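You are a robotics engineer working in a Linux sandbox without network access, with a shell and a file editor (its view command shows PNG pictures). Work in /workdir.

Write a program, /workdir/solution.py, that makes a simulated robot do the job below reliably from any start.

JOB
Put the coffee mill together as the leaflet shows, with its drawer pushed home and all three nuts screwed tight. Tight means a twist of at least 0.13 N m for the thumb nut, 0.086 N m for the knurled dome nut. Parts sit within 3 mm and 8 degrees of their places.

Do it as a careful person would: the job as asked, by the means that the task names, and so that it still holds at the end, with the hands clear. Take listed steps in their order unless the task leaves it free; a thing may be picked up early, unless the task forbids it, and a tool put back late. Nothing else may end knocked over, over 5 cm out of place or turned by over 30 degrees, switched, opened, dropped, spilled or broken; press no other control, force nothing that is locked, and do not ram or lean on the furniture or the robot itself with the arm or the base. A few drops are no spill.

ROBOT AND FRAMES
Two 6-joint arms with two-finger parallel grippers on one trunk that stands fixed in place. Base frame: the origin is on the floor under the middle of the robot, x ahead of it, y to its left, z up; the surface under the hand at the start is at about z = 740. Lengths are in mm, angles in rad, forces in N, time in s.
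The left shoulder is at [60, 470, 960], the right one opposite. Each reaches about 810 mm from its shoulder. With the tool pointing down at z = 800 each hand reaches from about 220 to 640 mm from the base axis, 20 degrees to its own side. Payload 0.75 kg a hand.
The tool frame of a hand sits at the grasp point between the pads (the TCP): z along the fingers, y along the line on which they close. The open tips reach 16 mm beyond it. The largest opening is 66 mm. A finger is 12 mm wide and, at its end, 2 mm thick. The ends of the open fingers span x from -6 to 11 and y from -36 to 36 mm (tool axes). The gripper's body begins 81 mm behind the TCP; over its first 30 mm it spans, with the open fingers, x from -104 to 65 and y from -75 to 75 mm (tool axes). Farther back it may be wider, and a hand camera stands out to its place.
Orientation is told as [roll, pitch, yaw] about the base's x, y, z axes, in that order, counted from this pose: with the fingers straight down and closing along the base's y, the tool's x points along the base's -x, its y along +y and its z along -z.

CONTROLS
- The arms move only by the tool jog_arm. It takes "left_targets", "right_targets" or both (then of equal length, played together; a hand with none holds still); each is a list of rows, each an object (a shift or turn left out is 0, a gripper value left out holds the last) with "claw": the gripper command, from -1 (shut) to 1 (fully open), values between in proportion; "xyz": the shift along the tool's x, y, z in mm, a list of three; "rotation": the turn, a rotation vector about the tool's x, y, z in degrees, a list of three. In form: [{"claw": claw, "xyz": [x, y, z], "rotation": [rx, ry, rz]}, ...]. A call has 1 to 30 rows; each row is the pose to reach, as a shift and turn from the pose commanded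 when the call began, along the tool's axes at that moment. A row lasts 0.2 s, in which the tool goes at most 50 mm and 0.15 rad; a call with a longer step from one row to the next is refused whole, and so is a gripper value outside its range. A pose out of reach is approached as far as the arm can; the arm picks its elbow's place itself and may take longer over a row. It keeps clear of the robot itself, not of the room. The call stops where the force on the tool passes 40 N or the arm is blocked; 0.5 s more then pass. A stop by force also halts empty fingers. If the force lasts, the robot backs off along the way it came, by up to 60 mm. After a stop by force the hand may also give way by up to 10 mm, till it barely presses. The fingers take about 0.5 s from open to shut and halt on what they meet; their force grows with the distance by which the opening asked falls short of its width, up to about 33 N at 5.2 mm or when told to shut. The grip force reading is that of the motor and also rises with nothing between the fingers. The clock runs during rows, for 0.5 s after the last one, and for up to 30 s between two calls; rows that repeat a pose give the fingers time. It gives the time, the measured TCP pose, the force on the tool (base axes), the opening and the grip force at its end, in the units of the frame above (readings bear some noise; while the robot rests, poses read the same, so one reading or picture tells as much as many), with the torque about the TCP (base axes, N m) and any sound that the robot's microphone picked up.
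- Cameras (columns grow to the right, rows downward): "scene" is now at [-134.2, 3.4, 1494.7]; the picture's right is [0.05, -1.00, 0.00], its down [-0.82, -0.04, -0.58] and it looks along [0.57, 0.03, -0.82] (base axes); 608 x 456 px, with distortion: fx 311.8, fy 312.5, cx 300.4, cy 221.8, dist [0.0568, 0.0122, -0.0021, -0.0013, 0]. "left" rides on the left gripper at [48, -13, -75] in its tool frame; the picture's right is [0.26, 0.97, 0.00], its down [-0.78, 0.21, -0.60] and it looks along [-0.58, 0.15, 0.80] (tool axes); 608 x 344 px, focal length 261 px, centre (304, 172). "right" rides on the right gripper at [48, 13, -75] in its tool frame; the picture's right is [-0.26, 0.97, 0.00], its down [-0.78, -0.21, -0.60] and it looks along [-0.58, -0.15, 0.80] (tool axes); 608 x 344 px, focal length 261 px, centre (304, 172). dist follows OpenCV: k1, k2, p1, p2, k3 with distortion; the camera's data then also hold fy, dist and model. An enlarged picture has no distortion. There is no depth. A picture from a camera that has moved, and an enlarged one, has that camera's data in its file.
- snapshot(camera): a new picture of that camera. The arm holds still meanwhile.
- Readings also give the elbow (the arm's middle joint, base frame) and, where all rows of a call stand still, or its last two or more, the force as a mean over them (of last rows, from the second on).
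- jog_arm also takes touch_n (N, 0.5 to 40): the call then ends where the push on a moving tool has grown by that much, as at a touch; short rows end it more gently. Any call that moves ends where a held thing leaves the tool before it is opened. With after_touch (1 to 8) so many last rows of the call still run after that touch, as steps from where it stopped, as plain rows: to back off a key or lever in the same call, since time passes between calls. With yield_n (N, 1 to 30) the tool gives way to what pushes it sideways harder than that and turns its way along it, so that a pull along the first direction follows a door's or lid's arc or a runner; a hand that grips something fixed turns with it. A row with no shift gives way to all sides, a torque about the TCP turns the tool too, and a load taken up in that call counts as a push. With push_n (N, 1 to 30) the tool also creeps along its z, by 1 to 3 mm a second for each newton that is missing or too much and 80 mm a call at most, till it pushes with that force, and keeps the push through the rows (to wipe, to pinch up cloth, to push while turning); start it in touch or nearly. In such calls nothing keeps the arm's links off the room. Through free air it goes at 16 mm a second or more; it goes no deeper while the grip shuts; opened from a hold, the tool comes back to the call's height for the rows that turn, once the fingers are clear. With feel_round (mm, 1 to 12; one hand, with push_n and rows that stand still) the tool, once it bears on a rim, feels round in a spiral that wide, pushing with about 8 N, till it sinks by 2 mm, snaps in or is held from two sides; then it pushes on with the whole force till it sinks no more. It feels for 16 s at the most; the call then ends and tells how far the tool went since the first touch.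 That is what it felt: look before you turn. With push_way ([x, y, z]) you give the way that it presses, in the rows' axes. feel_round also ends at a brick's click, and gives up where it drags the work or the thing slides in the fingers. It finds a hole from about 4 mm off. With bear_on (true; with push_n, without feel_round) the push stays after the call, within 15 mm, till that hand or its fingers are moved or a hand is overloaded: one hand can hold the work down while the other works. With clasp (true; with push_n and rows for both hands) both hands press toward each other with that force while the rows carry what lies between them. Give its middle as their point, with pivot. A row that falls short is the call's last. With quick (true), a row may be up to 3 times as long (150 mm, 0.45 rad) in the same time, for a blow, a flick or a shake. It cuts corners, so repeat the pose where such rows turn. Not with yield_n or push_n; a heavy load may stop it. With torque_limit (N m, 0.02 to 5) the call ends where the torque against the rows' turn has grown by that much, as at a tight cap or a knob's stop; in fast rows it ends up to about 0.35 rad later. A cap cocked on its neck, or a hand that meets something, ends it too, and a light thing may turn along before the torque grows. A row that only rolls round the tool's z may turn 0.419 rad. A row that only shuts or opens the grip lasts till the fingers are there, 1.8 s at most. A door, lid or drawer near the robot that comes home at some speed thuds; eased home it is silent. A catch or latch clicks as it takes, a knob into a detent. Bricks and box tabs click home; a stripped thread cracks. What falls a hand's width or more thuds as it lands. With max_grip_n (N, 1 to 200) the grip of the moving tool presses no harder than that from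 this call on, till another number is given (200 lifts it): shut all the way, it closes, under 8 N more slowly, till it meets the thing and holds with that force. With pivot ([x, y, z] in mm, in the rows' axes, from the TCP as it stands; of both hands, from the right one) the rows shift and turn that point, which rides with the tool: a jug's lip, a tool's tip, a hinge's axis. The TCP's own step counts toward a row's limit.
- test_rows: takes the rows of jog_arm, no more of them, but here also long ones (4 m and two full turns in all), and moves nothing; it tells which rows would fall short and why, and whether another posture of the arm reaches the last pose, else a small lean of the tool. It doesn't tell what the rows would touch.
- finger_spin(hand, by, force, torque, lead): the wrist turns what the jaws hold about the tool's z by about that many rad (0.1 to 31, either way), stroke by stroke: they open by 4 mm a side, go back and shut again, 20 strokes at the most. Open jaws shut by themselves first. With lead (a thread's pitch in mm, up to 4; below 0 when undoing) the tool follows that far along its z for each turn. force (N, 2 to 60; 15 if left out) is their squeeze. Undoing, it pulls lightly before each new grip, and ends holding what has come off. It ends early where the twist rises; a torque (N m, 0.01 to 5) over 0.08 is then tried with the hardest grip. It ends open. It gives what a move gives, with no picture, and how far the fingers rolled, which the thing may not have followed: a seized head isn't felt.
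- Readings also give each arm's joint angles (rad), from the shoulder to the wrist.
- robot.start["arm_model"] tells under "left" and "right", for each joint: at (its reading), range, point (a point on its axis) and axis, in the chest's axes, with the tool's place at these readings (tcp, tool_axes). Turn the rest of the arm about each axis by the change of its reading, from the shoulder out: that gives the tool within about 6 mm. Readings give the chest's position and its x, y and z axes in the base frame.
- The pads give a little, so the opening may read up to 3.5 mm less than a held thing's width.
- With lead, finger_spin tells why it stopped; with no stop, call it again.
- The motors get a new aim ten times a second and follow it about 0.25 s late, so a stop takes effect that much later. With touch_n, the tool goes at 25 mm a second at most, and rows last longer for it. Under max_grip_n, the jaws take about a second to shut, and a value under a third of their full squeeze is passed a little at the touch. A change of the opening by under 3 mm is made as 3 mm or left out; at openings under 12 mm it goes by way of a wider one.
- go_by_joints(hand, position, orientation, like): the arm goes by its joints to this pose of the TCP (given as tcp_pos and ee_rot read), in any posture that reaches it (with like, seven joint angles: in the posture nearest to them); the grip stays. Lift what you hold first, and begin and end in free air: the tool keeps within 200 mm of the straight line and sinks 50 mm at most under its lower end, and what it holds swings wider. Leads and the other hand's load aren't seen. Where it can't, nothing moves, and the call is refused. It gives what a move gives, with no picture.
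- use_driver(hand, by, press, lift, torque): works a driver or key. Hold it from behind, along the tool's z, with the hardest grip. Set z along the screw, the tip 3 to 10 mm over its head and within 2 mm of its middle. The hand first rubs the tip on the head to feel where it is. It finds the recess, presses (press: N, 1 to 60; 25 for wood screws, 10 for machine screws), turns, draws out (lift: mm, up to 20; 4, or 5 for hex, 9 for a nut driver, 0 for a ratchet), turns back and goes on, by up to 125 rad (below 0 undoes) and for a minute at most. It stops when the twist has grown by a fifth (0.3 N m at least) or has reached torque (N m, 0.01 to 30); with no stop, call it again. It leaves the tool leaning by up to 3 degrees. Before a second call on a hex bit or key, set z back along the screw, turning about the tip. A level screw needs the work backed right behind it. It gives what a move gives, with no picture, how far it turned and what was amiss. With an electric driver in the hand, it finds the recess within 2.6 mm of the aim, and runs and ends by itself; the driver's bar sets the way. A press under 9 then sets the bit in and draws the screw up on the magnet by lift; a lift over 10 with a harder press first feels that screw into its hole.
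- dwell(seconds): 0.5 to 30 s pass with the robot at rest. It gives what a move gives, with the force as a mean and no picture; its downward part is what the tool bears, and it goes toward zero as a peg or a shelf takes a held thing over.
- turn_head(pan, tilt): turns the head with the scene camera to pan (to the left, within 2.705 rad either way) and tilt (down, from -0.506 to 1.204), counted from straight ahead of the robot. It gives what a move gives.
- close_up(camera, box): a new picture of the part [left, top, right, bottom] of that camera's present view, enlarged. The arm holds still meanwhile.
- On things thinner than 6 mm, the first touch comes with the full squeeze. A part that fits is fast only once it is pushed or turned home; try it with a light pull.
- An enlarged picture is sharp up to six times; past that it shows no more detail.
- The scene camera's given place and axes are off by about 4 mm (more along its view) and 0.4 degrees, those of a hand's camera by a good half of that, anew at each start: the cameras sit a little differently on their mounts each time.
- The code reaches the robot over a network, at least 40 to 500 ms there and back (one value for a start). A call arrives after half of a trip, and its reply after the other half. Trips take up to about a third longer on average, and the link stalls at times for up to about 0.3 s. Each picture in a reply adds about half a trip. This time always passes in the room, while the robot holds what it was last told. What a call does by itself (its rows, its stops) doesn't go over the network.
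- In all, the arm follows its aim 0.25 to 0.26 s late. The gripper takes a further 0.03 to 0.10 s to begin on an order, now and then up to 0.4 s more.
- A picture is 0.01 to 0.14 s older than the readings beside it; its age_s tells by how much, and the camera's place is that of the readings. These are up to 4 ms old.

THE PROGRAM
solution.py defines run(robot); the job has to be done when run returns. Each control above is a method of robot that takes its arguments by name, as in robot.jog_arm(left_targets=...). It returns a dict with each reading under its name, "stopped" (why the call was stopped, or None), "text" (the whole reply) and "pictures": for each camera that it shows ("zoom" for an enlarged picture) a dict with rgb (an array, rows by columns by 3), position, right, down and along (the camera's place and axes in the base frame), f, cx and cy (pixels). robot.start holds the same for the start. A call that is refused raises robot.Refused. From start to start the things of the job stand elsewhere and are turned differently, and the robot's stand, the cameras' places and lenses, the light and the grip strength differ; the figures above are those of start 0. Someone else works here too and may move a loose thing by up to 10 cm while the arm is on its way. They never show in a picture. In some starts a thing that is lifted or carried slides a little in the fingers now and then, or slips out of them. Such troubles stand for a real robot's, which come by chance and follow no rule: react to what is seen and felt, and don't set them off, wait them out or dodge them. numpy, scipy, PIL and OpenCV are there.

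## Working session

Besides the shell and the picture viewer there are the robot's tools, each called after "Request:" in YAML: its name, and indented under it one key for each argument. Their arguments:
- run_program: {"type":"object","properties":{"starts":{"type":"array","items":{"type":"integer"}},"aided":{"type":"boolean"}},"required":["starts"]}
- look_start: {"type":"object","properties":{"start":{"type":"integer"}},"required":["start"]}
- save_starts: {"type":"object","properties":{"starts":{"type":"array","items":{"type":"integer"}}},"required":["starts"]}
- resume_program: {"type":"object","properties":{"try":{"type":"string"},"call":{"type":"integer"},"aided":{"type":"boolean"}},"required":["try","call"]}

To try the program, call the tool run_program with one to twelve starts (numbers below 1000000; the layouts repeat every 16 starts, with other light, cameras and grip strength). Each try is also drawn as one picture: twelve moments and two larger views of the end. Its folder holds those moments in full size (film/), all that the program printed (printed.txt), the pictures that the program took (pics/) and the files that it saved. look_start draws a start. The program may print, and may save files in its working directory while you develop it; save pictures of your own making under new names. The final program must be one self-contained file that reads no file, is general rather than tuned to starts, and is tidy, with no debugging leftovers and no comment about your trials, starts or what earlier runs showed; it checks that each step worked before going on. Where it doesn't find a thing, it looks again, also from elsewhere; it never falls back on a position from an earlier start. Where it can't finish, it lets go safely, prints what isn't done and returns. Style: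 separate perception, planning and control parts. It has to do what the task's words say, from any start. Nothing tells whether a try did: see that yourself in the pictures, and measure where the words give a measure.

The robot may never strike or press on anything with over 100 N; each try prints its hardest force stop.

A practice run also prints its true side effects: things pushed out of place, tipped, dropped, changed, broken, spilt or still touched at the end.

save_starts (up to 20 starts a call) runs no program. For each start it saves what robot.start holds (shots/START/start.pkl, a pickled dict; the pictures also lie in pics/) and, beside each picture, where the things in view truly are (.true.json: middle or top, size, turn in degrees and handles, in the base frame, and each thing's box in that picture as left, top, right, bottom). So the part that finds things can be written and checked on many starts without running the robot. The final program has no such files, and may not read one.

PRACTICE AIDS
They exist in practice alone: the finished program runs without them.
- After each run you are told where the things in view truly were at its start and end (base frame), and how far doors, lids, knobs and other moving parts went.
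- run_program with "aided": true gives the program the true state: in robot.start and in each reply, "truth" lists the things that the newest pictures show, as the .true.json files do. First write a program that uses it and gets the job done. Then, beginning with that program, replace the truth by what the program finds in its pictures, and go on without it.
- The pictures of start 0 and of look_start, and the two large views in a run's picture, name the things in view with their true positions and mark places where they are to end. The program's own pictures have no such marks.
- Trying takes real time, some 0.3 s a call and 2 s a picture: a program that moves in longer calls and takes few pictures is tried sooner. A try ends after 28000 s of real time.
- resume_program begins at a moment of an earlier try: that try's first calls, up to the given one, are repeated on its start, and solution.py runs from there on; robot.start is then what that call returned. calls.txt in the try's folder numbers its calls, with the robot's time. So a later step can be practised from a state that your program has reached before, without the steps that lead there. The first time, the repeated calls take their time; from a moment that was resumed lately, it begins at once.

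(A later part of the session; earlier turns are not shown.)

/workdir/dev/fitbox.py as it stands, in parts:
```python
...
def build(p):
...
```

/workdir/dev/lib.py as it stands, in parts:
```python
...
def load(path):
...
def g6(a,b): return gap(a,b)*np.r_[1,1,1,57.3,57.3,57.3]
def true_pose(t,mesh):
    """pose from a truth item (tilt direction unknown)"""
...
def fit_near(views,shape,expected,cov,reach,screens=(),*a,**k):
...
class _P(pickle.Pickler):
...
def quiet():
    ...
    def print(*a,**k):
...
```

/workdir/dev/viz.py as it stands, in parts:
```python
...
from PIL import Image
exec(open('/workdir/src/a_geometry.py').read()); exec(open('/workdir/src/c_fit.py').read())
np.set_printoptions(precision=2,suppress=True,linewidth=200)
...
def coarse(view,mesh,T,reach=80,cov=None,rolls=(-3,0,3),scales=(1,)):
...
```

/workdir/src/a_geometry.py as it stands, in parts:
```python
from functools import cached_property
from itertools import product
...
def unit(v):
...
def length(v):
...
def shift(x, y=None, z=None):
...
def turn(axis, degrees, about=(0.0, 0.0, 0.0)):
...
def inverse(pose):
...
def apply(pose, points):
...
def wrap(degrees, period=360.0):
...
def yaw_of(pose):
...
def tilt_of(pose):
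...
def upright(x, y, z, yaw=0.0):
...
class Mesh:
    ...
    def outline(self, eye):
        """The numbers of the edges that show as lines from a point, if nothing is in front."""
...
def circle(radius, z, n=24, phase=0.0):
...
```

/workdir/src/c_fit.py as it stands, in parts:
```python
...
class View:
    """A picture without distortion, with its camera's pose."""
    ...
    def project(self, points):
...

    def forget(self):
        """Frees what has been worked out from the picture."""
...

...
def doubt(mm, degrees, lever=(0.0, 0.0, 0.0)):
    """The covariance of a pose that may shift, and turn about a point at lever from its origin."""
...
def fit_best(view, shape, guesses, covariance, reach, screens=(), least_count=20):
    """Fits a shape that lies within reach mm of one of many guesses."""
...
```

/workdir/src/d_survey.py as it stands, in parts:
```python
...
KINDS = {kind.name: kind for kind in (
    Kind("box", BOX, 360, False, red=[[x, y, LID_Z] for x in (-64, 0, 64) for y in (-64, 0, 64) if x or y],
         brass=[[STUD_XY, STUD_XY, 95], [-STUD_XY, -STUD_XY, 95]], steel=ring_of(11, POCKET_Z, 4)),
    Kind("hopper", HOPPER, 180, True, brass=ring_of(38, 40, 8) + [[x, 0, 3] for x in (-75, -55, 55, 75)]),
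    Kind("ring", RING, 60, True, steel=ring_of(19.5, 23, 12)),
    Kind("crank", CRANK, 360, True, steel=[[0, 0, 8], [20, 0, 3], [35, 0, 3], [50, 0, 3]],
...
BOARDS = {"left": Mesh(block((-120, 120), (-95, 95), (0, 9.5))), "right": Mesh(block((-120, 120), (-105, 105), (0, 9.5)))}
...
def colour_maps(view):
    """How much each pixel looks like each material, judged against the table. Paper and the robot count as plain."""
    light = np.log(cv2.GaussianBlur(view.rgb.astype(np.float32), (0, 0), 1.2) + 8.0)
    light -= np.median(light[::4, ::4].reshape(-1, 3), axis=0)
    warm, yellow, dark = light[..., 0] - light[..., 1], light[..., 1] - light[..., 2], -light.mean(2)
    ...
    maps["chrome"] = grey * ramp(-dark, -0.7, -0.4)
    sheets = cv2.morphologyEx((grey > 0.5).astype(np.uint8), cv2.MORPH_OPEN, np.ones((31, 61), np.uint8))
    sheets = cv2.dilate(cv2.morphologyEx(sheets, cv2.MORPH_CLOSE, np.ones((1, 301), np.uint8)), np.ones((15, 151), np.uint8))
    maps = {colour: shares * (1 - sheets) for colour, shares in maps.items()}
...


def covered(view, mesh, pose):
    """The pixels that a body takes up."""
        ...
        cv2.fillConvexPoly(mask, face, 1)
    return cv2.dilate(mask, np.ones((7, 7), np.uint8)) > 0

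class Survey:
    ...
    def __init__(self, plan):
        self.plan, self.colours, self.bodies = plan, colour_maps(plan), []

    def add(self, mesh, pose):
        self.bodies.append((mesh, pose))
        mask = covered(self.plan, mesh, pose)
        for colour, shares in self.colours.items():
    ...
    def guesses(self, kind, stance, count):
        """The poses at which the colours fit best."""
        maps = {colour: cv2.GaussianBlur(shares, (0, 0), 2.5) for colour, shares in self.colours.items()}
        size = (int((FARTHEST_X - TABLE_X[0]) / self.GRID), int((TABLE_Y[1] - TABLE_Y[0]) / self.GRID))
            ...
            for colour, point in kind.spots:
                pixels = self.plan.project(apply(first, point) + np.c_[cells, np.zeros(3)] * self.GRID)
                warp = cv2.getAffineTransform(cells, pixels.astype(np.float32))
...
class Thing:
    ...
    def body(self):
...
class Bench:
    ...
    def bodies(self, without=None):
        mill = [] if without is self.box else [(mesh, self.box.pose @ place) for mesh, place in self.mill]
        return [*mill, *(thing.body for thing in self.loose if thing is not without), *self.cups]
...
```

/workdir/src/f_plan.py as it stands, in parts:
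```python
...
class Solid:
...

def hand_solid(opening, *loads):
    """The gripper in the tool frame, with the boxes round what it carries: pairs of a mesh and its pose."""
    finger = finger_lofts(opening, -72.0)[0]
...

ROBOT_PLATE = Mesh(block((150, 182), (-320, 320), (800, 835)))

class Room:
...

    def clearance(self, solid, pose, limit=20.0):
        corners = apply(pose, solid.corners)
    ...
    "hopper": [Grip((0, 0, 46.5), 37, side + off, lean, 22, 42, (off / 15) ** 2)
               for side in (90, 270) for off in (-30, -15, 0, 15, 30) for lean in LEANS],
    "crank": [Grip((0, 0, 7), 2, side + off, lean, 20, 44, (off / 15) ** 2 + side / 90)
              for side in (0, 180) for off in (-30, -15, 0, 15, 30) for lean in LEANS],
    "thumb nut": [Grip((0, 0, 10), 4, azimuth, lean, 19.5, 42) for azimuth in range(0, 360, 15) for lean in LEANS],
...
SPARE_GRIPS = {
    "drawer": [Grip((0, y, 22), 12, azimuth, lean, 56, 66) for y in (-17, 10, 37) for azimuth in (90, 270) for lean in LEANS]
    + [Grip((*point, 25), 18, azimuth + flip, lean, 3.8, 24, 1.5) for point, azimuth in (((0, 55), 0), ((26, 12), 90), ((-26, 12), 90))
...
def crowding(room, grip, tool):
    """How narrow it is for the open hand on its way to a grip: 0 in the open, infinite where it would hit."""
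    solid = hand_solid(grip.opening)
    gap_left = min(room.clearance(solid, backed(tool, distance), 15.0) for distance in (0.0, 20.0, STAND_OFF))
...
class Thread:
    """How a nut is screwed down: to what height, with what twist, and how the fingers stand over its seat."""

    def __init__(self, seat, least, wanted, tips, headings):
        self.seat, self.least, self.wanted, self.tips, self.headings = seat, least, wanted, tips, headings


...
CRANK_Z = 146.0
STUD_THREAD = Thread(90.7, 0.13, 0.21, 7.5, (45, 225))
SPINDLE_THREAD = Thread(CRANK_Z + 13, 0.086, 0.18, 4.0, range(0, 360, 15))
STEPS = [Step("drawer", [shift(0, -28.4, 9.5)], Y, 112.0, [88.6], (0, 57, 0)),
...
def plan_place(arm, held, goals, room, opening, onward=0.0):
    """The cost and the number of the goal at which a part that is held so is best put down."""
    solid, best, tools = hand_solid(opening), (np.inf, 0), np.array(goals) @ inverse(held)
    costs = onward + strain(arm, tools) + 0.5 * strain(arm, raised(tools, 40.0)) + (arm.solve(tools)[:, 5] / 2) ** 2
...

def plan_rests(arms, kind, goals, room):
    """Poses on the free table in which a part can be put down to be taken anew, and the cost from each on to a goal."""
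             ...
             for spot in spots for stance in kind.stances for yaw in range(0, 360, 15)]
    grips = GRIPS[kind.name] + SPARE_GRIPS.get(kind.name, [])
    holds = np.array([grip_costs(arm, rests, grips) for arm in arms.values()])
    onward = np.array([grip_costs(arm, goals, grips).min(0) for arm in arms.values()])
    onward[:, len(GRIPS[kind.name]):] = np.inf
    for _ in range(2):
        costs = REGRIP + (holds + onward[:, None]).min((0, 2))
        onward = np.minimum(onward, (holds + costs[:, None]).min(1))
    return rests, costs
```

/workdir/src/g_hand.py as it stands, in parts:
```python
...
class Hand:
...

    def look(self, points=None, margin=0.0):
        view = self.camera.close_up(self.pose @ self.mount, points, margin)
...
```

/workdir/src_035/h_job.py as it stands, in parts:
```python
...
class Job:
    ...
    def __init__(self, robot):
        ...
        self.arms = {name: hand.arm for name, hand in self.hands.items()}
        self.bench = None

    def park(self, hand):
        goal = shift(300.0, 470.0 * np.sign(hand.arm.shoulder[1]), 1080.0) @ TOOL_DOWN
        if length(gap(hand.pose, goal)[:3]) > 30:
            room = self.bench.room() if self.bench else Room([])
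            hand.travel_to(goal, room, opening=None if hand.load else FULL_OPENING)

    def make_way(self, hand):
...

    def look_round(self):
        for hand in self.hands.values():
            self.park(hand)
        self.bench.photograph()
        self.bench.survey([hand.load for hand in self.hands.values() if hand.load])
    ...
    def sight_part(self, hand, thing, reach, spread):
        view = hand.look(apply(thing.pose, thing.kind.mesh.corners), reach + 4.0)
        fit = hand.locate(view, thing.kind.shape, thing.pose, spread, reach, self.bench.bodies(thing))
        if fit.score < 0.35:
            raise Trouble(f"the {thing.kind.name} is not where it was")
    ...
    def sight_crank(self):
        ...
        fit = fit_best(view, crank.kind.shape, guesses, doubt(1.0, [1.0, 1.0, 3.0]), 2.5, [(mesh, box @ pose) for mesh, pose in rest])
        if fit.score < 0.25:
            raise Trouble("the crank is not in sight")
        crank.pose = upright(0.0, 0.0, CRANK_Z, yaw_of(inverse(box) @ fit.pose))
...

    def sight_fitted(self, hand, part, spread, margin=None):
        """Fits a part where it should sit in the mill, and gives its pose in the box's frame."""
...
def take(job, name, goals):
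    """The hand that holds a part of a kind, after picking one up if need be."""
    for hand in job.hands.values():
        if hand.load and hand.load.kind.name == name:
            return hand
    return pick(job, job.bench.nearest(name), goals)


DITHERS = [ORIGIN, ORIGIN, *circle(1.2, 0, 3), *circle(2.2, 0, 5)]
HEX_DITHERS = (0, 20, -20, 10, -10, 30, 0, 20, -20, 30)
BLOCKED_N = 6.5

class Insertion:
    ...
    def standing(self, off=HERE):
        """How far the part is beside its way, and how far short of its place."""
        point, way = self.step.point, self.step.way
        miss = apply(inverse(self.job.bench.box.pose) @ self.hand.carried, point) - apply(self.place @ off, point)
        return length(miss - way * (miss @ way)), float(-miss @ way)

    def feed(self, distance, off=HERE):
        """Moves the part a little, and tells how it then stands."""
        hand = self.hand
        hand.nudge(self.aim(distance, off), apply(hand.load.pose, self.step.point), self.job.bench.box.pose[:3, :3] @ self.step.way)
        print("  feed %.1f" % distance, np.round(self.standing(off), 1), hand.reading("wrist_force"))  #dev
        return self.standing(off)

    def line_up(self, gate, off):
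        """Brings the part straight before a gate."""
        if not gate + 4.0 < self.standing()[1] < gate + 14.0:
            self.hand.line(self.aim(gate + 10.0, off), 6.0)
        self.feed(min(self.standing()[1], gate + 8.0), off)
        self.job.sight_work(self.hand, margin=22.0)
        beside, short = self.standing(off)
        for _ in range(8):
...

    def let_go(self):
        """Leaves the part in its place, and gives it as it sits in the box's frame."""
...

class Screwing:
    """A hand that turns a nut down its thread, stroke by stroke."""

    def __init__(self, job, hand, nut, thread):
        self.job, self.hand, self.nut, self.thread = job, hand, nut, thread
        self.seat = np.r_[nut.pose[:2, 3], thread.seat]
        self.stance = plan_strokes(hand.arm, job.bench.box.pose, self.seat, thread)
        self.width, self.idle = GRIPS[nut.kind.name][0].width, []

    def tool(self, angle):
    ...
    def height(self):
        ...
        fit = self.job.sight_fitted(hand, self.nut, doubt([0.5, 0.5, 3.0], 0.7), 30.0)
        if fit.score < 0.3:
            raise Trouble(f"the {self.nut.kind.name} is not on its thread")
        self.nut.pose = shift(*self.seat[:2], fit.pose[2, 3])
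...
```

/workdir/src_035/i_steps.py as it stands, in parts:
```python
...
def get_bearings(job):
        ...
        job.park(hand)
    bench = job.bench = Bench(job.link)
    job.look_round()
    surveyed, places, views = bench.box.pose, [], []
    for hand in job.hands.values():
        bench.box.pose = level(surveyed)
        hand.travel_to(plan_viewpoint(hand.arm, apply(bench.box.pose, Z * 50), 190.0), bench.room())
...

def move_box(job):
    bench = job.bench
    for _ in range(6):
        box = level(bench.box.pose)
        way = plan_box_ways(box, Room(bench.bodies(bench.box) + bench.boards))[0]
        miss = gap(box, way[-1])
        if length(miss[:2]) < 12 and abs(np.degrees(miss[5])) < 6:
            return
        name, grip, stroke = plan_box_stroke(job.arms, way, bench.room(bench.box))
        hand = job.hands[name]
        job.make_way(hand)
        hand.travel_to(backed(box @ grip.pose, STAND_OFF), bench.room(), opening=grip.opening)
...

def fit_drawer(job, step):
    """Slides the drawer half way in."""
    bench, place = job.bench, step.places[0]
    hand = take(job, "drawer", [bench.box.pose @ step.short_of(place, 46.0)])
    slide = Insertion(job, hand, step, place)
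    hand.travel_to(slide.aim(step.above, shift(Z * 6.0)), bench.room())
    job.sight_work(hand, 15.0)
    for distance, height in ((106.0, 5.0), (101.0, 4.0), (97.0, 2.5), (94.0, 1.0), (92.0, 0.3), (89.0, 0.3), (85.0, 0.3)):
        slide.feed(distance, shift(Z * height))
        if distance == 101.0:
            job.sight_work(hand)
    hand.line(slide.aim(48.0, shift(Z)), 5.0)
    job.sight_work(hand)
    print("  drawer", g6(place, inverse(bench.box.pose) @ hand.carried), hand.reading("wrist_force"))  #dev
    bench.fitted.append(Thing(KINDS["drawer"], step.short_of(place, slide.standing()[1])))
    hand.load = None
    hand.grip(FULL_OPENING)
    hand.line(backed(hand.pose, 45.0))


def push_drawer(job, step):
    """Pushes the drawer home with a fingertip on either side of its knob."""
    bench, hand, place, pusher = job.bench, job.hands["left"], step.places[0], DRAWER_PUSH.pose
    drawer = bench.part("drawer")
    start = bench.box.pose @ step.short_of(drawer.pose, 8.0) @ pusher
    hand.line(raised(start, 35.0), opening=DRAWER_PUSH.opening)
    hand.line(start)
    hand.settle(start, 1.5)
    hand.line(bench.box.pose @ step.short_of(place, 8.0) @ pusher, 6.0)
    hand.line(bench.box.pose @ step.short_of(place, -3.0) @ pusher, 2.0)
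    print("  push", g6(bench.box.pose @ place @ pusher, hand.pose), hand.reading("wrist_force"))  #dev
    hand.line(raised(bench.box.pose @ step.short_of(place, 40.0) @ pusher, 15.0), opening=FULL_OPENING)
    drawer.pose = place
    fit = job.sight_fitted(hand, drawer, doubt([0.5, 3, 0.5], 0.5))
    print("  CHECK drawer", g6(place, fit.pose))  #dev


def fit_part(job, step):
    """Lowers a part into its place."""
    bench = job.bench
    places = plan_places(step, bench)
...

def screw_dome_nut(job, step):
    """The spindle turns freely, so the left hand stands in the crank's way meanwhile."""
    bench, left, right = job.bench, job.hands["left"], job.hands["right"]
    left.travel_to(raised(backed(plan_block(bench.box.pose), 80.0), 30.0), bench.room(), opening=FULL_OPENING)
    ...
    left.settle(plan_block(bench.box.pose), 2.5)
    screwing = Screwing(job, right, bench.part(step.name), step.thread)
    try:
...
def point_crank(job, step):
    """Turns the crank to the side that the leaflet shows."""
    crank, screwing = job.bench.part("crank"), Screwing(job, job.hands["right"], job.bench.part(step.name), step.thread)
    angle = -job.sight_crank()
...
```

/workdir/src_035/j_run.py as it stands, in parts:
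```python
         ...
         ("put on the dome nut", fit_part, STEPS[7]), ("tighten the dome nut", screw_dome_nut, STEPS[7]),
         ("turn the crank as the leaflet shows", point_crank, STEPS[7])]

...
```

```bash
cd /workdir; cat > dev/ed.py <<'E'
def sub(p, a, b, new):
    s=open(p).read(); i=s.index(a); j=len(s) if b is None else s.index(b,i)
    open(p,'w').write(s[:i]+new+s[j:])
def rep(p,a,b):
    s=open(p).read(); assert s.count(a)==1,(p,a,s.count(a)); open(p,'w').write(s.replace(a,b))
E
python3 - <<'E'
exec(open('dev/ed.py').read())
p='src/f_plan.py'
rep(p,"for side in (90, 270) for off in (-30, -15, 0, 15, 30) for lean in LEANS],","for side in (90, 270) for off in (-30, -15, 0, 15, 30) for lean in LEANS if abs(off) + lean <= 60],")
rep(p,"for side in (0, 180) for off in (-30, -15, 0, 15, 30) for lean in LEANS],","for side in (0, 180) for off in (-30, -15, 0, 15, 30) for lean in LEANS if side == 0 or lean <= 35],")
rep(p,"for y in (-17, 10, 37)","for y in (-17, 9, 35)")

p='src/h_job.py'
rep(p,'''        self.bench = None

    def park(self, hand):
        goal = shift(300.0, 470.0 * np.sign(hand.arm.shoulder[1]), 1080.0) @ TOOL_DOWN
        if length(gap(hand.pose, goal)[:3]) > 30:
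            room = self.bench.room() if self.bench else Room([])
            hand.travel_to(goal, room, opening=None if hand.load else FULL_OPENING)
''','''        self.bench = Bench(self.link)

    def holder(self, name):
        """The hand that holds a part of a kind, if one does."""
        return next((hand for hand in self.hands.values() if hand.load and hand.load.kind.name == name), None)

    def park(self, hand):
        goal = shift(300.0, 470.0 * np.sign(hand.arm.shoulder[1]), 1080.0) @ TOOL_DOWN
        if length(gap(hand.pose, goal)[:3]) > 30:
            hand.travel_to(goal, self.bench.room(), opening=None if hand.load else FULL_OPENING)
''')
rep(p,'''self.bench.bodies(thing))
        if fit.score < 0.35:''','''self.bench.bodies(thing), thing.kind.least)
        if fit.score < thing.kind.least:''')
sub(p,"    def sight_fitted(self","DITHERS = [",'''    def sight_fitted(self, hand, part, spread, margin=None, backwards=()):
        """Fits a part where it should sit in the mill, else at some shifts from there, and gives its pose in the box's frame."""
        bench, mesh = self.bench, part.kind.mesh
        view = hand.look() if margin is None else hand.look(apply(bench.box.pose @ part.pose, mesh.corners), margin)
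        self.sight_box(hand, 6.0, view=view, screens=[(mesh, bench.box.pose @ part.pose)], without=part)
        box = bench.box.pose
        others = [(BOX, box), *((other.kind.mesh, box @ other.pose) for other in bench.fitted if other is not part)]
        fit = fit_near([view], part.kind.shape, box @ part.pose, spread, 5.0, others, (0.0,))
        if fit.score < 0.45 and len(backwards):
            other = fit_best(view, part.kind.shape, [box @ shift(back) @ part.pose for back in backwards], spread, 4.0, others)
            fit = other if other.score > fit.score + 0.08 else fit
        fit.pose = inverse(box) @ fit.pose
        return fit


def pick(job, hand, thing, grip):
    """Takes a loose part and lifts it clear."""
    bench, kind = job.bench, thing.kind
    job.make_way(hand)
    hand.travel_to(backed(thing.pose @ grip.pose, STAND_OFF), bench.room(), opening=FULL_OPENING)
    lean = 4.0 if kind.tips else 0.5
    job.sight_part(hand, thing, 20.0, doubt([5, 5, 2], [lean, lean, 6 if kind.period else 0.01]))
    hand.line(backed(thing.pose @ grip.pose, 24.0))
    job.sight_part(hand, thing, 4.0, doubt([1.5, 1.5, 1.5], [lean / 2, lean / 2, 3 if kind.period else 0.01]))
    tool = thing.pose @ grip.pose
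    hand.line(backed(tool, 12.0), 6.0, opening=grip.opening)
    hand.line(tool, 5.0)
    hand.settle(tool, 0.7)
    held = inverse(hand.pose) @ thing.pose
    opening = hand.grip(0.0)
    print("  opening", opening, g6(tool, hand.pose), hand.reading("grip_force"))  #dev
    if not grip.holds(opening):
        hand.release(grip.opening)
        raise Trouble(f"the {kind.name} is not between the fingers")
    hand.load, hand.hold = Thing(kind, shift(0.0, -apply(held, grip.point)[1], 0.0) @ held), grip
    bench.loose.remove(thing)
    hand.line(raised(hand.pose, 25.0 + bench.room().depth_of(thing.body)), 6.0)
    hand.locate_load(hand.look(apply(hand.carried, kind.mesh.corners), 12.0))
    print("  held", g6(inverse(grip.pose), hand.load.pose), hand.opening)  #dev


def put_down(job, hand, rests, onward=0.0):
    """Puts what a hand holds on the table, in the best of some poses."""
    bench, kind = job.bench, hand.load.kind
    cost, number = plan_place(hand.arm, hand.load.pose, rests, bench.room(), hand.opening + 14.0, onward)
    print("PUT", kind.name, np.round(rests[number][:3, 3]), round(yaw_of(rests[number])), round(tilt_of(rests[number])), cost)  #dev
    if cost == np.inf:
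        raise Trouble(f"there is no room to put the {kind.name} down")
    job.make_way(hand)
    hand.travel_to(hand.tool_for(raised(rests[number], 25.0)), bench.room())
    hand.locate_load(hand.look(apply(hand.carried, kind.mesh.corners), 12.0))
    hand.line(hand.tool_for(raised(rests[number], 6.0)), 6.0)
    hand.line(hand.tool_for(raised(rests[number], -4.0)), 2.0)
    print("  put", g6(rests[number], hand.carried), hand.reading("wrist_force"))  #dev
    bench.loose.append(Thing(kind, shift(gap(rests[number], hand.carried)[:3] * [1, 1, 0]) @ rests[number]))
    hand.release(hand.opening + 14.0)


def take(job, name, goals):
    """The hand that holds a part of a kind, and the number of the goal that it can bring it to.
    Where no grip suits both ends of the way, the part is put down in between and taken anew."""
    bench, arms, kind = job.bench, job.arms, KINDS[name]
    for bearable in (14.0, 20.0, 30.0, 60.0):
        hand = job.holder(name)
        if hand is None:
            thing = bench.nearest(name)
            room = bench.room(thing)
            choice = plan_pick(arms, thing, GRIPS[name], goals, room)
            if choice[0] > bearable:
                rests, onward = plan_rests(arms, kind, goals, room)
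                detour = plan_pick(arms, thing, GRIPS[name] + SPARE_GRIPS.get(name, []), rests, room, onward)
                choice = min(choice, detour, key=lambda one: one[0])
            if choice[1] is None:
                raise Trouble(f"no hand can take the {name}")
            hand = job.hands[choice[1]]
            print("PICK", name, hand.name, round(tilt_of(thing.pose @ choice[2].pose @ TOOL_DOWN)), round(choice[0], 1))  #dev
            pick(job, hand, thing, choice[2])
        cost, number = plan_place(hand.arm, hand.load.pose, goals, bench.room(), hand.opening)
        if cost < bearable and hand.hold in GRIPS[name]:
            return hand, number
        put_down(job, hand, *plan_rests(arms, kind, goals, bench.room()))
    raise Trouble(f"the {name} cannot be brought to its place")


''')
sub(p,'''        """How far the part is beside its way, and how far short of its place."""''',"    def feed(",'''        """How far the part is beside its way, and how far short of its place."""
        return self.step.miss(self.place @ off, inverse(self.job.bench.box.pose) @ self.hand.carried)

    def come(self, off=HERE):
        """Brings the part before its way in. The hopper would hide the box there, so that is first sighted from aside."""
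        job, hand, start = self.job, self.hand, self.aim(self.step.above, off)
        job.make_way(hand)
        if self.step.name == "hopper":
            across = unit(start[:3, 1] * [1, 1, 0]) * 80.0
            aside = min(shift(across) @ start, shift(-across) @ start, key=lambda pose: strain(hand.arm, pose))
            hand.travel_to(aside, job.bench.room())
            job.sight_work(hand, 15.0)
            hand.line(self.aim(self.step.above, off))
            job.sight_work(hand, 6.0)
        else:
            hand.travel_to(start, job.bench.room())
            job.sight_work(hand, 15.0)

''')
sub(p,"    def let_go(self):","class Screwing:",'''    def slide_in(self):
        """Brings the drawer into its opening and half way home. Where it meets the wall, it is tried a little aside."""
        for aside, up in DRAWER_DITHERS:
            for distance, height in ((106.0, 5.0), (101.0, 4.0), (97.0, 2.5), (94.0, 1.0), (92.0, 0.3), (89.0, 0.3), (85.0, 0.3)):
                self.feed(distance, shift(aside, 0.0, height + up))
                if distance == 101.0:
                    self.job.sight_work(self.hand)
            self.hand.line(self.aim(79.0, shift(Z * 0.5)), 3.0)
            self.job.sight_work(self.hand, 9.0)
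            if self.standing()[1] < 84.0:
                self.hand.line(self.aim(48.0, shift(Z)), 5.0)
                self.job.sight_work(self.hand, 9.0)
                return
            print("  BLOCKED drawer", self.standing())  #dev
            self.hand.line(self.aim(102.0, shift(Z * 2.0)), 5.0)
        raise Trouble("the drawer does not go in")

    def carry_out(self, action):
        """Does an action with the part, and takes the hand clear if that goes wrong."""
        try:
            action()
        except Trouble:
            if self.hand.load:
                self.hand.line(self.aim(self.step.above), 6.0)
            else:
                self.hand.release(self.hand.hold.width + 14.0)
            raise

    def let_go(self):
        """Leaves the part in its place, and gives it as it sits in the box's frame."""
        hand, kind = self.hand, self.hand.load.kind
        twist = yaw_of(inverse(self.job.bench.box.pose @ self.place) @ hand.carried)
        hand.release(hand.opening + 14.0)
        return Thing(kind, self.place @ turn(Z, twist if kind.name in ("spindle", "crank") else 0.0))


''')
rep(p,"BLOCKED_N = 6.5","DRAWER_DITHERS = ((0.0, 0.0), (0.0, 0.0), (0.0, 1.5), (1.2, 0.5), (-1.2, 0.5), (0.0, -1.2))\nBLOCKED_N = 6.5")
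rep(p,'''    def __init__(self, job, hand, nut, thread):
        self.job, self.hand, self.nut, self.thread = job, hand, nut, thread
        self.seat = np.r_[nut.pose[:2, 3], thread.seat]
        self.stance = plan_strokes(hand.arm, job.bench.box.pose, self.seat, thread)
        self.width, self.idle = GRIPS[nut.kind.name][0].width, []
''','''    def __init__(self, job, nut, thread):
        self.job, self.nut, self.thread = job, nut, thread
        self.seat = np.r_[nut.pose[:2, 3], thread.seat]
        name, self.stance = plan_strokes({name: job.arms[name] for name in thread.hands}, job.bench.box.pose, self.seat, thread)
        self.hand, self.width, self.idle = job.hands[name], GRIPS[nut.kind.name][0].width, []
''')
rep(p,'''        if fit.score < 0.3:
            raise Trouble(f"the {self.nut.kind.name} is not on its thread")''','''        if fit.score < 0.25:
            raise Trouble(f"the {self.nut.kind.name} is not on its thread")''')

p='src/f_plan.py'
rep(p,'''    """How a nut is screwed down: to what height, with what twist, and how the fingers stand over its seat."""

    def __init__(self, seat, least, wanted, tips, headings):
        self.seat, self.least, self.wanted, self.tips, self.headings = seat, least, wanted, tips, headings
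''','''    """How a nut is screwed down: to what height, with what twist, by which hands, and how their fingers stand over its seat."""

    def __init__(self, seat, least, wanted, hands, tips, headings):
        self.seat, self.least, self.wanted = seat, least, wanted
        self.hands, self.tips, self.headings = hands, tips, headings
''')
rep(p,"Thread(90.7, 0.13, 0.21, 7.5,",'Thread(90.7, 0.13, 0.21, ("left", "right"), 7.5,')
rep(p,"0.086, 0.18, 4.0,",'0.086, 0.18, ("right",), 4.0,')
rep(p,'''    def clearance(self, solid, pose, limit=20.0):''','''    def depth_of(self, body):
        """How far a body lies below the top of what stands within its outline."""
        corners = apply(body[1], body[0].corners)
        walls = ConvexHull(corners[:, :2]).equations
        within = (self.points[:, :2] @ walls[:, :2].T + walls[:, 2]).max(1) < 0.0
        return max(0.0, self.points[within, 2].max(initial=0.0) - corners[:, 2].min())

    def clearance(self, solid, pose, limit=20.0):''')
rep('src/h_job.py',"raised(hand.pose, 25.0 + bench.room().depth_of(thing.body))","raised(hand.pose, max(25.0, 10.0 + bench.room().depth_of(thing.body)))")

p='src/g_hand.py'
rep(p,'''    def look(self, points=None''','''    def release(self, opening):
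        """Opens the fingers to so many mm, draws them back, and opens them fully."""
        self.load = None
        self.grip(opening)
        self.line(backed(self.pose, 55.0))
        self.grip(FULL_OPENING)

    def look(self, points=None''')

rep('src/d_survey.py',"mill = [] if without is self.box else","mill = [] if self.box is None or without is self.box else")

p='src/i_steps.py'
rep(p,'''    for hand in job.hands.values():
        hand.find_mount()
        job.park(hand)
    bench = job.bench = Bench(job.link)
    job.look_round()
''','''    bench = job.bench
    for hand in job.hands.values():
        hand.find_mount()
    job.look_round()
''')
rep(p,'''def move_box(job):
    bench = job.bench
    for _ in range(6):
        box = level(bench.box.pose)
        way = plan_box_ways(box, Room(bench.bodies(bench.box) + bench.boards))[0]
        miss = gap(box, way[-1])
        if length(miss[:2]) < 12 and abs(np.degrees(miss[5])) < 6:
            return
        name, grip, stroke = plan_box_stroke(job.arms, way, bench.room(bench.box))
        hand = job.hands[name]
''','''def empty_hands(job):
    for hand in job.hands.values():
        if hand.load:
            put_down(job, hand, list_rests(hand.load.kind, job.bench.room()))


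def move_box(job, within=12.0):
    """Slides the empty box to where both hands reach it, with its opening to the left."""
    bench = job.bench
    for _ in range(7):
        box = level(bench.box.pose)
        way = plan_box_way(box, Room(bench.bodies(bench.box) + bench.boards))
        miss = gap(box, way[-1])
        if length(miss[:2]) < within and abs(np.degrees(miss[5])) < within / 2:
            return
        empty_hands(job)
        name, grip, stroke = plan_box_stroke(job.arms, way, bench.room(bench.box))
        if name is None:
            raise Trouble("no hand can take the box")
        hand = job.hands[name]
''')
sub(p,"def fit_drawer(job, step):","def screw_dome_nut",'''def fit_drawer(job, step):
    """Slides the drawer half way in."""
    bench, place = job.bench, step.places[0]
    move_box(job, 30.0)
    hand, _ = take(job, "drawer", [bench.box.pose @ step.short_of(place, 46.0)])
    insertion = Insertion(job, hand, step, place)
    insertion.come(shift(Z * 6.0))
    insertion.carry_out(insertion.slide_in)
    print("  drawer", g6(place, inverse(bench.box.pose) @ hand.carried), hand.reading("wrist_force"))  #dev
    bench.fitted.append(Thing(KINDS["drawer"], step.short_of(place, insertion.standing()[1])))
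    hand.release(FULL_OPENING)


def push_drawer(job, step):
    """Pushes the drawer with a fingertip on either side of its knob, until it is seen to be home."""
    bench, hand, place = job.bench, job.hands["left"], step.places[0]
    drawer = bench.part("drawer")

    def before(pose, distance, height=0.0):
        return raised(bench.box.pose @ step.short_of(pose, distance) @ DRAWER_PUSH.pose, height)

    job.make_way(hand)
    hand.travel_to(before(drawer.pose, 45.0, 15.0), bench.room(), opening=FULL_OPENING)
    job.sight_box(hand, 15.0, without=drawer, screens=[(DRAWER, bench.box.pose @ drawer.pose)])
    for beyond in (3.0, 5.0, 7.0, None):
        fit = job.sight_fitted(hand, drawer, doubt([0.5, 3, 0.5], 0.5), backwards=np.outer(np.arange(-60.0, 60.0, 4.0), Y))
        print("  CHECK drawer", g6(place, fit.pose), round(fit.score, 2))  #dev
        if fit.score < 0.3:
            raise Trouble("the drawer is not in sight")
        short = step.miss(place, fit.pose)[1]
        drawer.pose = place if short < 1.5 else step.short_of(place, short)
        if short < 1.5:
            return
        if beyond:
            hand.line(before(drawer.pose, 20.0), opening=DRAWER_PUSH.opening)
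            hand.settle(before(drawer.pose, 16.0), 1.5)
            hand.line(before(place, 8.0), 6.0)
            hand.line(before(place, -beyond), 2.0)
            hand.line(before(place, 45.0, 15.0), opening=FULL_OPENING)
            drawer.pose = place
    raise Trouble("the drawer does not go home")


def fit_part(job, step):
    """Lowers a part into its place. One that is then seen to sit badly is taken out again."""
    bench, droop = job.bench, 1.8 if step.name == "crank" else 1.0
    for _ in range(3):
        places = plan_places(step, bench)
        hand, number = take(job, step.name, [bench.box.pose @ place for place in places])
        insertion = Insertion(job, hand, step, places[number])
        insertion.come()
        insertion.carry_out(insertion.go_home)
        part = insertion.let_go()
        fit = job.sight_fitted(hand, part, doubt(2.0, 5.0 if step.name == "crank" else 2.0),
                               backwards=np.outer(np.arange(3.0, step.gates[0] + 6.0, 3.0), Z))
        print("  CHECK", step.name, g6(part.pose, fit.pose), round(fit.score, 2))  #dev
        if fit.score < 0.25:
            raise Trouble(f"the {step.name} is not seen in its place")
        beside, short = step.miss(part.pose, fit.pose)
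        if beside < 3.0 * droop and short < (4.0 if step.thread else 2.8) and tilt_of(fit.pose) < 7.0 * droop:
            bench.fitted.append(Thing(part.kind, fit.pose) if step.name == "crank" else part)
            return
        bench.loose.append(Thing(part.kind, bench.box.pose @ fit.pose))
    raise Trouble(f"the {step.name} does not stay in its place")


def screw_thumb_nut(job, step):
    screwing = Screwing(job, job.bench.part(step.name), step.thread)
    job.make_way(screwing.hand)
    screwing.come()
    try:
        screwing.screw_down()
    finally:
        screwing.leave()


''')
rep(p,'bench, left, right = job.bench, job.hands["left"], job.hands["right"]','bench, left = job.bench, job.hands["left"]')
rep(p,"Screwing(job, right, bench","Screwing(job, bench")
rep(p,'Screwing(job, job.hands["right"], job.bench.part','Screwing(job, job.bench.part')

p='src/f_plan.py'
sub(p,"def plan_rests(arms","    grips = GRIPS[kind.name] + SPARE",'''def list_rests(kind, room):
    """Poses in which a part can be put down on the free table."""
    taken = cKDTree(np.concatenate([room.points, *(apply(pose, mesh.skin) for mesh, pose in room.boards)])[:, :2])
    grid = np.array(list(product(np.arange(280.0, 381.0, 10.0), np.arange(-380.0, 381.0, 10.0))))
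    lack = np.maximum(kind.mesh.radius + 25.0 - taken.query(grid)[0], 0.0)
    spots = [grid[np.argmin(np.linalg.norm(grid - spot, axis=1) + 20.0 * lack)] for spot in REST_SPOTS]
    return [upright(*spot, TABLE_Z, yaw) @ shift(-apply(stance, kind.mesh.middle) * [1, 1, 0]) @ stance
            for spot in spots for stance in kind.stances for yaw in range(0, 360, 15)]


def plan_rests(arms, kind, goals, room):
    """Where a part can be put down to be taken anew, and the cost from each such pose on to one of some goals."""
    rests = list_rests(kind, room)
''')

p='src/j_run.py'
rep(p,'''point_crank, STEPS[7])]''','''point_crank, STEPS[7]),
         ("see that the drawer is still home", push_drawer, STEPS[0])]''')
rep(p,'''    for hand in job.hands.values():
        job.park(hand)
    print(''','''    for action in (empty_hands, Job.park_both):
        try:
            action(job)
        except Trouble as trouble:
            print(f"Could not clear the hands: {trouble}.")
    print(''')
p='src/h_job.py'
rep(p,'''    def look_round(self):
        for hand in self.hands.values():
            self.park(hand)
''','''    def park_both(self):
        self.make_way(None)

    def look_round(self):
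        self.park_both()
''')
E
cat > dev/plantest.py <<'E'
exec(open('/workdir/dev/lib.py').read())
LOG['on']=False
NAMES={'hopper':'mill hopper','ring':'ring burr','crank':'mill crank','drawer':'mill drawer','spindle':'burr spindle','thumb nut':'thumb nut','dome nut':'knurled dome nut','box':'coffee mill box'}
def bench_of(n):
    st=pickle.load(open('shots/%d/start.pkl'%n,'rb'))
    arms={k:Kinematics(st['arm_model'][k],np.array(st['chest position'])) for k in('left','right')}
    T=json.load(open(glob.glob('/workdir/shots/%d/pics/*scene.true.json'%n)[0])); T=T if isinstance(T,list) else T.get('things',T)
    b=Bench.__new__(Bench); b.box,b.fitted,b.loose,b.boards,b.cups=None,[],[],[],[]
    for t in T:
        for k,v in NAMES.items():
            if t['name']==v:
                th=Thing(KINDS[k],true_pose(t,KINDS[k].mesh))
                if k=='box': b.box=th
                else: b.loose.append(th)
                if k=='spindle': b.cups=[(CUP,th.pose)]
        if 'board' in t['name']:
            m=BOARDS['right' if 'hopper' in t['name'] else 'left']; b.boards.append((m,upright(*t['centre'][:2],TABLE_Z,wrap(t['yaw'],90))))
    if os.path.exists('pics/bench%d.pkl'%n):
        L,B,C=pickle.load(open('pics/bench%d.pkl'%n,'rb')); b.loose=[Thing(KINDS[k],p) for k,p in L]; b.boards=list(zip(BOARDS.values(),B))
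    return arms,b
def chain(arms,b,th,goals):
    name=th.kind.name; out=''
    for bearable in (14,20,30,60):
        room=b.room(th); c=plan_pick(arms,th,GRIPS[name],goals,room)
        if c[0]>bearable:
            rests,onward=plan_rests(arms,th.kind,goals,room)
            c=min(c,plan_pick(arms,th,GRIPS[name]+SPARE_GRIPS.get(name,[]),rests,room,onward),key=lambda o:o[0])
        if c[1] is None: return out+'NONE'
        out+='%s%d %.1f '%(c[1][0],tilt_of(th.pose@c[2].pose@TOOL_DOWN),c[0])
        held=inverse(c[2].pose); cost,_=plan_place(arms[c[1]],held,goals,room,c[2].width)
        if cost<bearable and c[2] in GRIPS[name]: return out
        rests,onward=plan_rests(arms,th.kind,goals,room); cost,k=plan_place(arms[c[1]],held,rests,room,c[2].width+14,onward)
        if cost==np.inf: return out+'NOREST'
        th.pose=rests[k]; out+='-> '
    return out+'LOOP'
if __name__=='__main__':
  for n in map(int,sys.argv[1:]):
    arms,b=bench_of(n); t0=time.time()
    b.box.pose=plan_box_way(level(b.box.pose),Room(b.bodies(b.box)+b.boards))[-1]; out=['y%.0f'%b.box.pose[1,3]]
    for step in STEPS:
        th=b.nearest(step.name)
        goals=[b.box.pose@(step.short_of(p,46) if step.name=='drawer' else p) for p in plan_places(step,b)]
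        out.append(step.name[:3]+' '+chain(arms,b,th,goals))
        b.loose.remove(th); b.fitted.append(Thing(th.kind,plan_places(step,b)[0]))
        if step.thread: out[-1]+=plan_strokes({k:arms[k] for k in step.thread.hands},b.box.pose,np.r_[step.places[0][:2,3],step.thread.seat],step.thread)[0][0].upper()
    print(n,'|'.join(out),'%.0fs'%(time.time()-t0))
E
python3 dev/plantest.py 0 1 2 3 4 5 6 7 & python3 dev/plantest.py 8 9 10 11 12 13 14 15; wait
```

```text
0 y-80|dra l16 1.7 |rin l36 6.7 |spi l25 1.8 |hop r30 4.4 |thu r24 2.9 R|thu r24 3.3 R|cra r4 2.8 |dom r0 0.5 R 8s
1 y-80|dra l15 0.5 |rin l25 6.4 |spi l30 3.5 |hop r29 3.4 |thu r4 0.7 R|thu r9 1.5 R|cra r5 1.8 |dom r0 0.6 R 10s
2 y-25|dra l13 0.9 |rin l14 5.3 |spi l19 1.3 |hop r30 5.0 |thu r15 1.2 R|thu r9 3.4 L|cra r6 2.9 |dom r5 0.8 R 8s
3 y-80|dra l25 0.5 |rin l25 6.4 |spi l25 2.0 |hop r30 3.4 |thu r9 0.9 R|thu r4 1.2 R|cra r9 1.8 |dom r0 0.5 R 8s
4 y-80|dra l17 2.3 |rin l25 6.4 |spi l24 2.5 |hop r25 3.0 |thu r0 0.6 R|thu r4 1.1 R|cra r3 1.9 |dom r0 0.5 R 11s
5 y-65|dra l24 0.5 |rin l24 6.2 |spi l25 1.7 |hop r21 2.7 |thu r0 0.6 R|thu r24 3.2 R|cra r0 1.8 |dom r14 1.3 R 8s
6 y-80|dra l15 0.5 |rin l25 6.5 |spi l30 2.6 |hop r25 3.2 |thu r10 0.8 R|thu r9 2.0 R|cra r0 1.8 |dom r0 0.5 R 7s
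7 y-80|dra l15 0.6 |rin l25 6.6 |spi l29 2.6 |hop r25 2.8 |thu r9 0.8 R|thu r19 2.6 R|cra r1 1.8 |dom r0 0.5 R 9s
8 y-80|dra l14 0.5 |rin l25 6.5 |spi l29 2.5 |hop r29 5.8 |thu r9 0.8 R|thu r9 1.4 R|cra r11 2.0 |dom r0 0.5 R 7s
9 y-80|dra l14 0.7 |rin l20 6.7 |spi l30 3.9 |hop r20 2.4 |thu r4 0.7 R|thu r10 1.4 R|cra r2 1.8 |dom r0 0.5 R 10s
10 y-80|dra l44 8.3 |rin l23 6.4 |spi l29 2.8 |hop r19 2.2 |thu r4 0.7 R|thu r4 0.9 R|cra r0 1.8 |dom r0 0.5 R 10s
11 y-80|dra l25 0.6 |rin l43 6.4 |spi l29 2.8 |hop r25 2.6 |thu r14 1.2 R|thu r4 1.7 R|cra r10 2.1 |dom r0 0.5 R 8s
12 y-80|dra l0 10.3 -> l4 8.9 |rin l29 7.1 |spi l34 5.3 |hop r14 3.7 |thu r0 0.6 R|thu r4 0.9 R|cra r0 1.8 |dom r4 0.6 R 10s
13 y-80|dra l9 10.6 -> l4 8.9 |rin l24 6.4 |spi l24 2.2 |hop r24 2.6 |thu r4 0.7 R|thu r4 0.9 R|cra r4 1.8 |dom r0 0.5 R 11s
14 y-80|dra l14 1.4 |rin l24 6.5 |spi l24 2.3 |hop r24 2.6 |thu r4 0.7 R|thu r4 1.0 R|cra r4 11.1 -> r0 1.9 |dom r0 0.5 R 8s
15 y-80|dra l14 0.5 |rin l24 6.4 |spi l29 2.9 |hop r19 2.3 |thu r9 1.0 R|thu r4 1.0 R|cra r0 1.8 |dom r0 0.5 R 9s
```

```bash
cd /workdir; python3 - <<'E'
exec(open('dev/ed.py').read())
p='src/f_plan.py'
rep(p,'''    onward = np.array([grip_costs(arm, goals, grips).min(0) for arm in arms.values()])
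    onward[:, len(GRIPS[kind.name]):] = np.inf
''','''    onward = np.array([[plan_place(arm, inverse(grip.pose), goals, room, grip.width)[0] if grip in GRIPS[kind.name] else np.inf
                        for grip in grips] for arm in arms.values()])
''')
rep(p,"def hand_solid(opening, *loads):\n",'''@lru_cache(maxsize=16)
def bare_hand(opening):
    return hand_solid(opening)


def hand_solid(opening, *loads):
''')
s=open(p).read()
# put bare_hand after hand_solid
i=s.index("@lru_cache"); j=s.index("def hand_solid(opening, *loads)"); blk=s[i:j]; s=s[:i]+s[j:]
s=s.replace("ROBOT_PLATE = ",blk+"ROBOT_PLATE = ",1).replace("solid = hand_solid(grip.opening)","solid = bare_hand(grip.opening)").replace("solid, best, tools = hand_solid(opening)","solid, best, tools = bare_hand(opening)")
open(p,'w').write(s)
rep('src/a_geometry.py',"import cached_property","import cached_property, lru_cache")
E
cat > dev/stress.py <<'E'
import sys; args=sys.argv[1:]; __name__='x'
exec(open('/workdir/dev/plantest.py').read())
rng=np.random.default_rng(int(args[0]))
for n in map(int,args[1:]):
    arms,b=bench_of(n); t0=time.time(); out=[]
    b.box.pose=plan_box_way(level(b.box.pose),Room(b.bodies(b.box)+b.boards))[-1]
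    for step in STEPS:
        th=b.nearest(step.name); home=th.pose
        goals=[b.box.pose@(step.short_of(p,46) if step.name=='drawer' else p) for p in plan_places(step,b)]
        for k in range(2 if step.name!='spindle' else 0):
            for _ in range(50):
                d=circle(rng.uniform(40,100),0,1,rng.uniform(0,360))[0]; P=upright(*(home[:3,3]+d)[:2],0,yaw_of(home)); room=b.room(th)
                P=raised(P,room.floor(apply(P,th.kind.mesh.corners)).max())
                if room.clearance(Solid(th.kind.mesh.corners),P)>10: break
            th.pose=P; r=chain(arms,b,th,goals)
            if r[-1]!=' ' or '->' in r or float(r.split()[-1])>14: out.append('%s(%d,%d y%d) %s'%(step.name[:3],*P[:2,3],yaw_of(P),r))
        b.loose.remove(th); b.fitted.append(Thing(th.kind,plan_places(step,b)[0]))
    print(n,'|'.join(out),'%.0fs'%(time.time()-t0))
E
python3 dev/stress.py 1 0 1 2 3 4 5 6 7 & python3 dev/stress.py 2 8 9 10 11 12 13 14 15; wait
```

```text
0 dra(598,397 y68) l0 10.7 -> l4 8.9 |dra(577,403 y68) l0 10.7 -> l4 8.9  14s
1  16s
2  12s
3  14s
4  16s
5  14s
6  14s
7  10s
8 hop(686,-205 y2) NONE 18s
9  17s
10  18s
11  14s
12 dra(448,287 y70) l0 10.6 -> l4 8.9  16s
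13 dra(551,311 y63) l0 10.7 -> l4 8.9  14s
14  17s
15  12s
```

```bash
cd /workdir; python3 - <<'E'
exec(open('dev/ed.py').read())
p='src/f_plan.py'
rep(p,'''        costs = REGRIP + (holds + onward[:, None]).min((0, 2))
''','''        totals = (holds + onward[:, None]).min(0)
        costs = REGRIP + totals.min(1) + [crowding(room, grips[k], rest @ grips[k].pose) for rest, k in zip(rests, totals.argmin(1))]
''')
p='src/d_survey.py'
rep(p,'''    light = np.log(cv2.GaussianBlur(view.rgb.astype(np.float32), (0, 0), 1.2) + 8.0)
    light -= np.median(light[::4, ::4].reshape(-1, 3), axis=0)''','''    light = np.log(view.rgb.astype(np.float32) + 8.0)
    light -= np.median(light[::2, ::2].reshape(-1, 3), axis=0)''')
rep(p,"np.ones((31, 61), np.uint8)","np.ones((15, 31), np.uint8)")
rep(p,"np.ones((1, 301), np.uint8)), np.ones((15, 151), np.uint8))","np.ones((1, 151), np.uint8)), np.ones((7, 75), np.uint8))")
rep(p,"np.ones((7, 7), np.uint8)) > 0","np.ones((3, 3), np.uint8)) > 0")
rep(p,"self.plan, self.colours, self.bodies = plan, colour_maps(plan), []","self.plan, self.coarse, self.bodies = plan, plan.halved(), []\n        self.colours = colour_maps(self.coarse)")
rep(p,"covered(self.plan,","covered(self.coarse,")
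rep(p,"(0, 0), 2.5) for colour","(0, 0), 1.25) for colour")
rep(p,"pixels = self.plan.project(apply(first, point)","pixels = self.coarse.project(apply(first, point)")
rep('src/c_fit.py','''    def forget(self):''','''    def halved(self):
        right, down, along, position = self.pose[:3].T
        return View({"rgb": cv2.pyrDown(self.rgb), "f": self.focal / 2, "cx": self.centre[0] / 2 + 0.5, "cy": self.centre[1] / 2 + 0.5,
                     "right": right, "down": down, "along": along, "position": position})

    def forget(self):''')
E
python3 dev/mem.py; python3 dev/plantest.py 12 13 & python3 dev/surv.py runs/008_start{0,1,2,3,4,5} ; wait
```

```text
lib 85 85 0.7
s1 248 122 7.4
s2 255 123 12.8
hopper [ 604.3 -148.3  776. ] 90 0
ring [483.  281.4 762.1] 22 0
crank [ 450.4 -279.8  764.3] 133 9
drawer [576.3 384.2 766.6] -165 11
spindle [627.1 232.9 803.6] 39 0
thumb nut [ 492.1 -127.8  757.9] -1 0
thumb nut [ 566.6 -275.3  747.9] 0 0
dome nut [ 472.9 -173.6  760.7] 0 0
12 y-80|dra l4 10.7 -> l14 0.5 |rin l29 7.1 |spi l34 5.3 |hop r14 3.7 |thu r0 0.6 R|thu r4 0.9 R|cra r0 1.8 |dom r4 0.6 R 10s
13 y-80|dra l9 11.2 -> l14 0.5 |rin l24 6.4 |spi l24 2.2 |hop r24 2.6 |thu r4 0.7 R|thu r4 0.9 R|cra r4 1.8 |dom r0 0.5 R 12s
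t0 box 0.74 d5 y-180 t0/0|hop 0.72 d6 y-0 t0/0|rin 0.63 d7 y-0 t18/18|cra 0.75 d6 y0 t0/0|dra 0.72 d5 y0 t12/12|spi 0.58 d6 y9 t0/0|thu 0.76 d6 y0 t0/0|thu 0.74 d6 y0 t0/0|dom 0.63 d7 y0 t0/0|0.60|0.60 6s
t1 box 0.68 d12 y-1 t1/0|hop 0.71 d13 y-0 t0/0|rin 0.74 d12 y0 t1/0|cra 0.69 d13 y-0 t1/0|dra 0.75 d12 y-1 t1/0|spi 0.59 d13 y19 t0/0|thu 0.77 d13 y0 t0/0|thu 0.75 d13 y0 t0/0|dom 0.61 d15 y0 t0/0|0.44|0.49 7s
t2 box 0.69 d9 y-0 t0/0|hop 0.54 d3 y-0 t1/0|rin 0.63 d8 y-0 t1/0|cra 0.69 d7 y0 t2/0|dra 0.61 d10 y-1 t1/0|spi 0.58 d11 y10 t0/0|thu 0.73 d3 y0 t0/0|thu 0.69 d5 y0 t0/0|dom 0.49 d5 y0 t0/0|0.50|0.54 6s
t3 box 0.66 d7 y180 t0/0|hop 0.69 d7 y0 t0/0|rin 0.72 d8 y0 t0/0|cra 0.57 d7 y0 t10/9|dra 0.67 d8 y1 t11/11|spi 0.56 d9 y9 t0/0|thu 0.72 d7 y0 t0/0|thu 0.67 d11 y0 t0/0|dom 0.64 d7 y0 t0/0|0.60|0.55 7s
t4 box 0.71 d1 y-0 t0/0|hop 0.68 d5 y-1 t0/0|rin 0.72 d7 y-1 t1/0|cra 0.61 d5 y-1 t2/0|dra 0.69 d6 y0 t11/11|spi 0.54 d10 y7 t0/0|thu 0.72 d6 y0 t0/0|thu 0.73 d6 y0 t0/0|dom 0.57 d4 y0 t0/0|0.63|0.63 6s
t5 box 0.72 d5 y1 t0/0|hop 0.69 d5 y0 t7/7|rin 0.78 d6 y1 t1/0|cra 0.62 d9 y-0 t2/0|dra 0.69 d5 y1 t10/10|spi 0.61 d6 y-21 t0/0|thu 0.75 d5 y0 t0/0|thu 0.73 d6 y0 t0/0|dom 0.59 d7 y0 t0/0|0.53|0.67 6s
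```

```bash
cd /workdir; python3 dev/surv.py runs/008_start{6,7,8} & python3 dev/surv.py runs/008_start{9,10,11} ; wait
```

```text
t9 box 0.68 d11 y180 t0/0|hop 0.62 d19 y-0 t1/0|rin 0.71 d17 y-0 t1/0|cra 0.63 d19 y-0 t3/0|dra 0.71 d15 y-0 t1/0|spi 0.61 d19 y17 t0/0|thu 0.78 d20 y0 t0/0|thu 0.76 d21 y0 t0/0|dom 0.63 d12 y0 t0/0|0.70|0.56 7s
10 box 0.73 d7 y-0 t1/0|hop 0.69 d10 y0 t1/0|rin 0.60 d12 y1 t15/17|cra 0.72 d10 y1 t0/0|dra 0.69 d9 y0 t1/0|spi 0.60 d11 y-1 t0/0|thu 0.73 d10 y0 t0/0|thu 0.72 d10 y0 t0/0|dom 0.48 d19 y0 t0/0|0.51|0.48 6s
11 box 0.71 d1 y0 t0/0|hop 0.69 d3 y-0 t0/0|rin 0.71 d5 y-0 t21/21|cra 0.72 d2 y-1 t12/12|dra 0.68 d4 y0 t12/12|spi 0.58 d7 y18 t0/0|thu 0.75 d5 y0 t0/0|thu 0.76 d5 y0 t0/0|dom 0.55 d5 y0 t0/0|0.61|0.61 7s
t6 box 0.72 d12 y1 t0/0|hop 0.66 d18 y-0 t1/0|rin 0.71 d18 y0 t1/0|cra 0.69 d17 y0 t1/0|dra 0.69 d15 y-0 t1/0|spi 0.58 d19 y1 t0/0|thu 0.76 d18 y0 t0/0|thu 0.74 d19 y0 t0/0|dom 0.48 d10 y0 t0/0|0.55|0.59 8s
t7 box 0.67 d2 y-180 t0/0|hop 0.61 d11 y-0 t1/0|rin 0.70 d11 y-0 t1/0|cra 0.71 d10 y1 t2/0|dra 0.74 d8 y-1 t1/0|spi 0.59 d12 y15 t0/0|thu 0.78 d11 y0 t0/0|thu 0.77 d12 y0 t0/0|dom 0.64 d12 y0 t0/0|0.58|0.66 7s
t8 box 0.69 d4 y-0 t0/0|hop 0.66 d4 y0 t0/0|rin 0.73 d2 y0 t0/0|cra 0.65 d5 y-1 t12/13|dra 0.70 d1 y-0 t0/0|spi 0.60 d3 y12 t0/0|thu 0.74 d4 y0 t0/0|thu 0.73 d5 y0 t0/0|dom 0.66 d6 y0 t0/0|0.65|0.63 7s
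```

```bash
cd /workdir; cat > build.py <<'E'
"""python3 build.py [OUT]: joins src/*.py into one file without the #dev lines."""
import glob, sys
text = "\n".join(open(f).read() for f in sorted(glob.glob("/workdir/src/*.py")))
text = "".join(line for line in text.splitlines(True) if not line.rstrip().endswith("#dev"))
compile(text, "solution", "exec")
open(sys.argv[1] if len(sys.argv) > 1 else "/workdir/solution.py", "w").write(text)
E
python3 build.py pics/built.py; python3 -m pyflakes pics/built.py 2>&1 | head
cat > solution.py <<'E'
exec(open('/workdir/dev/lib.py').read()); exec(open('/workdir/dev/x.py').read()); quiet()
def run(robot):
    job=Job(robot)
    undone=work(job,[t for t in TASKS if not t[0].startswith(('tighten','turn the'))])
    print("Not done: "+", ".join(undone) if undone else "The coffee mill is laid together")
E
```

```text
python3.13: No module named pyflakes
```

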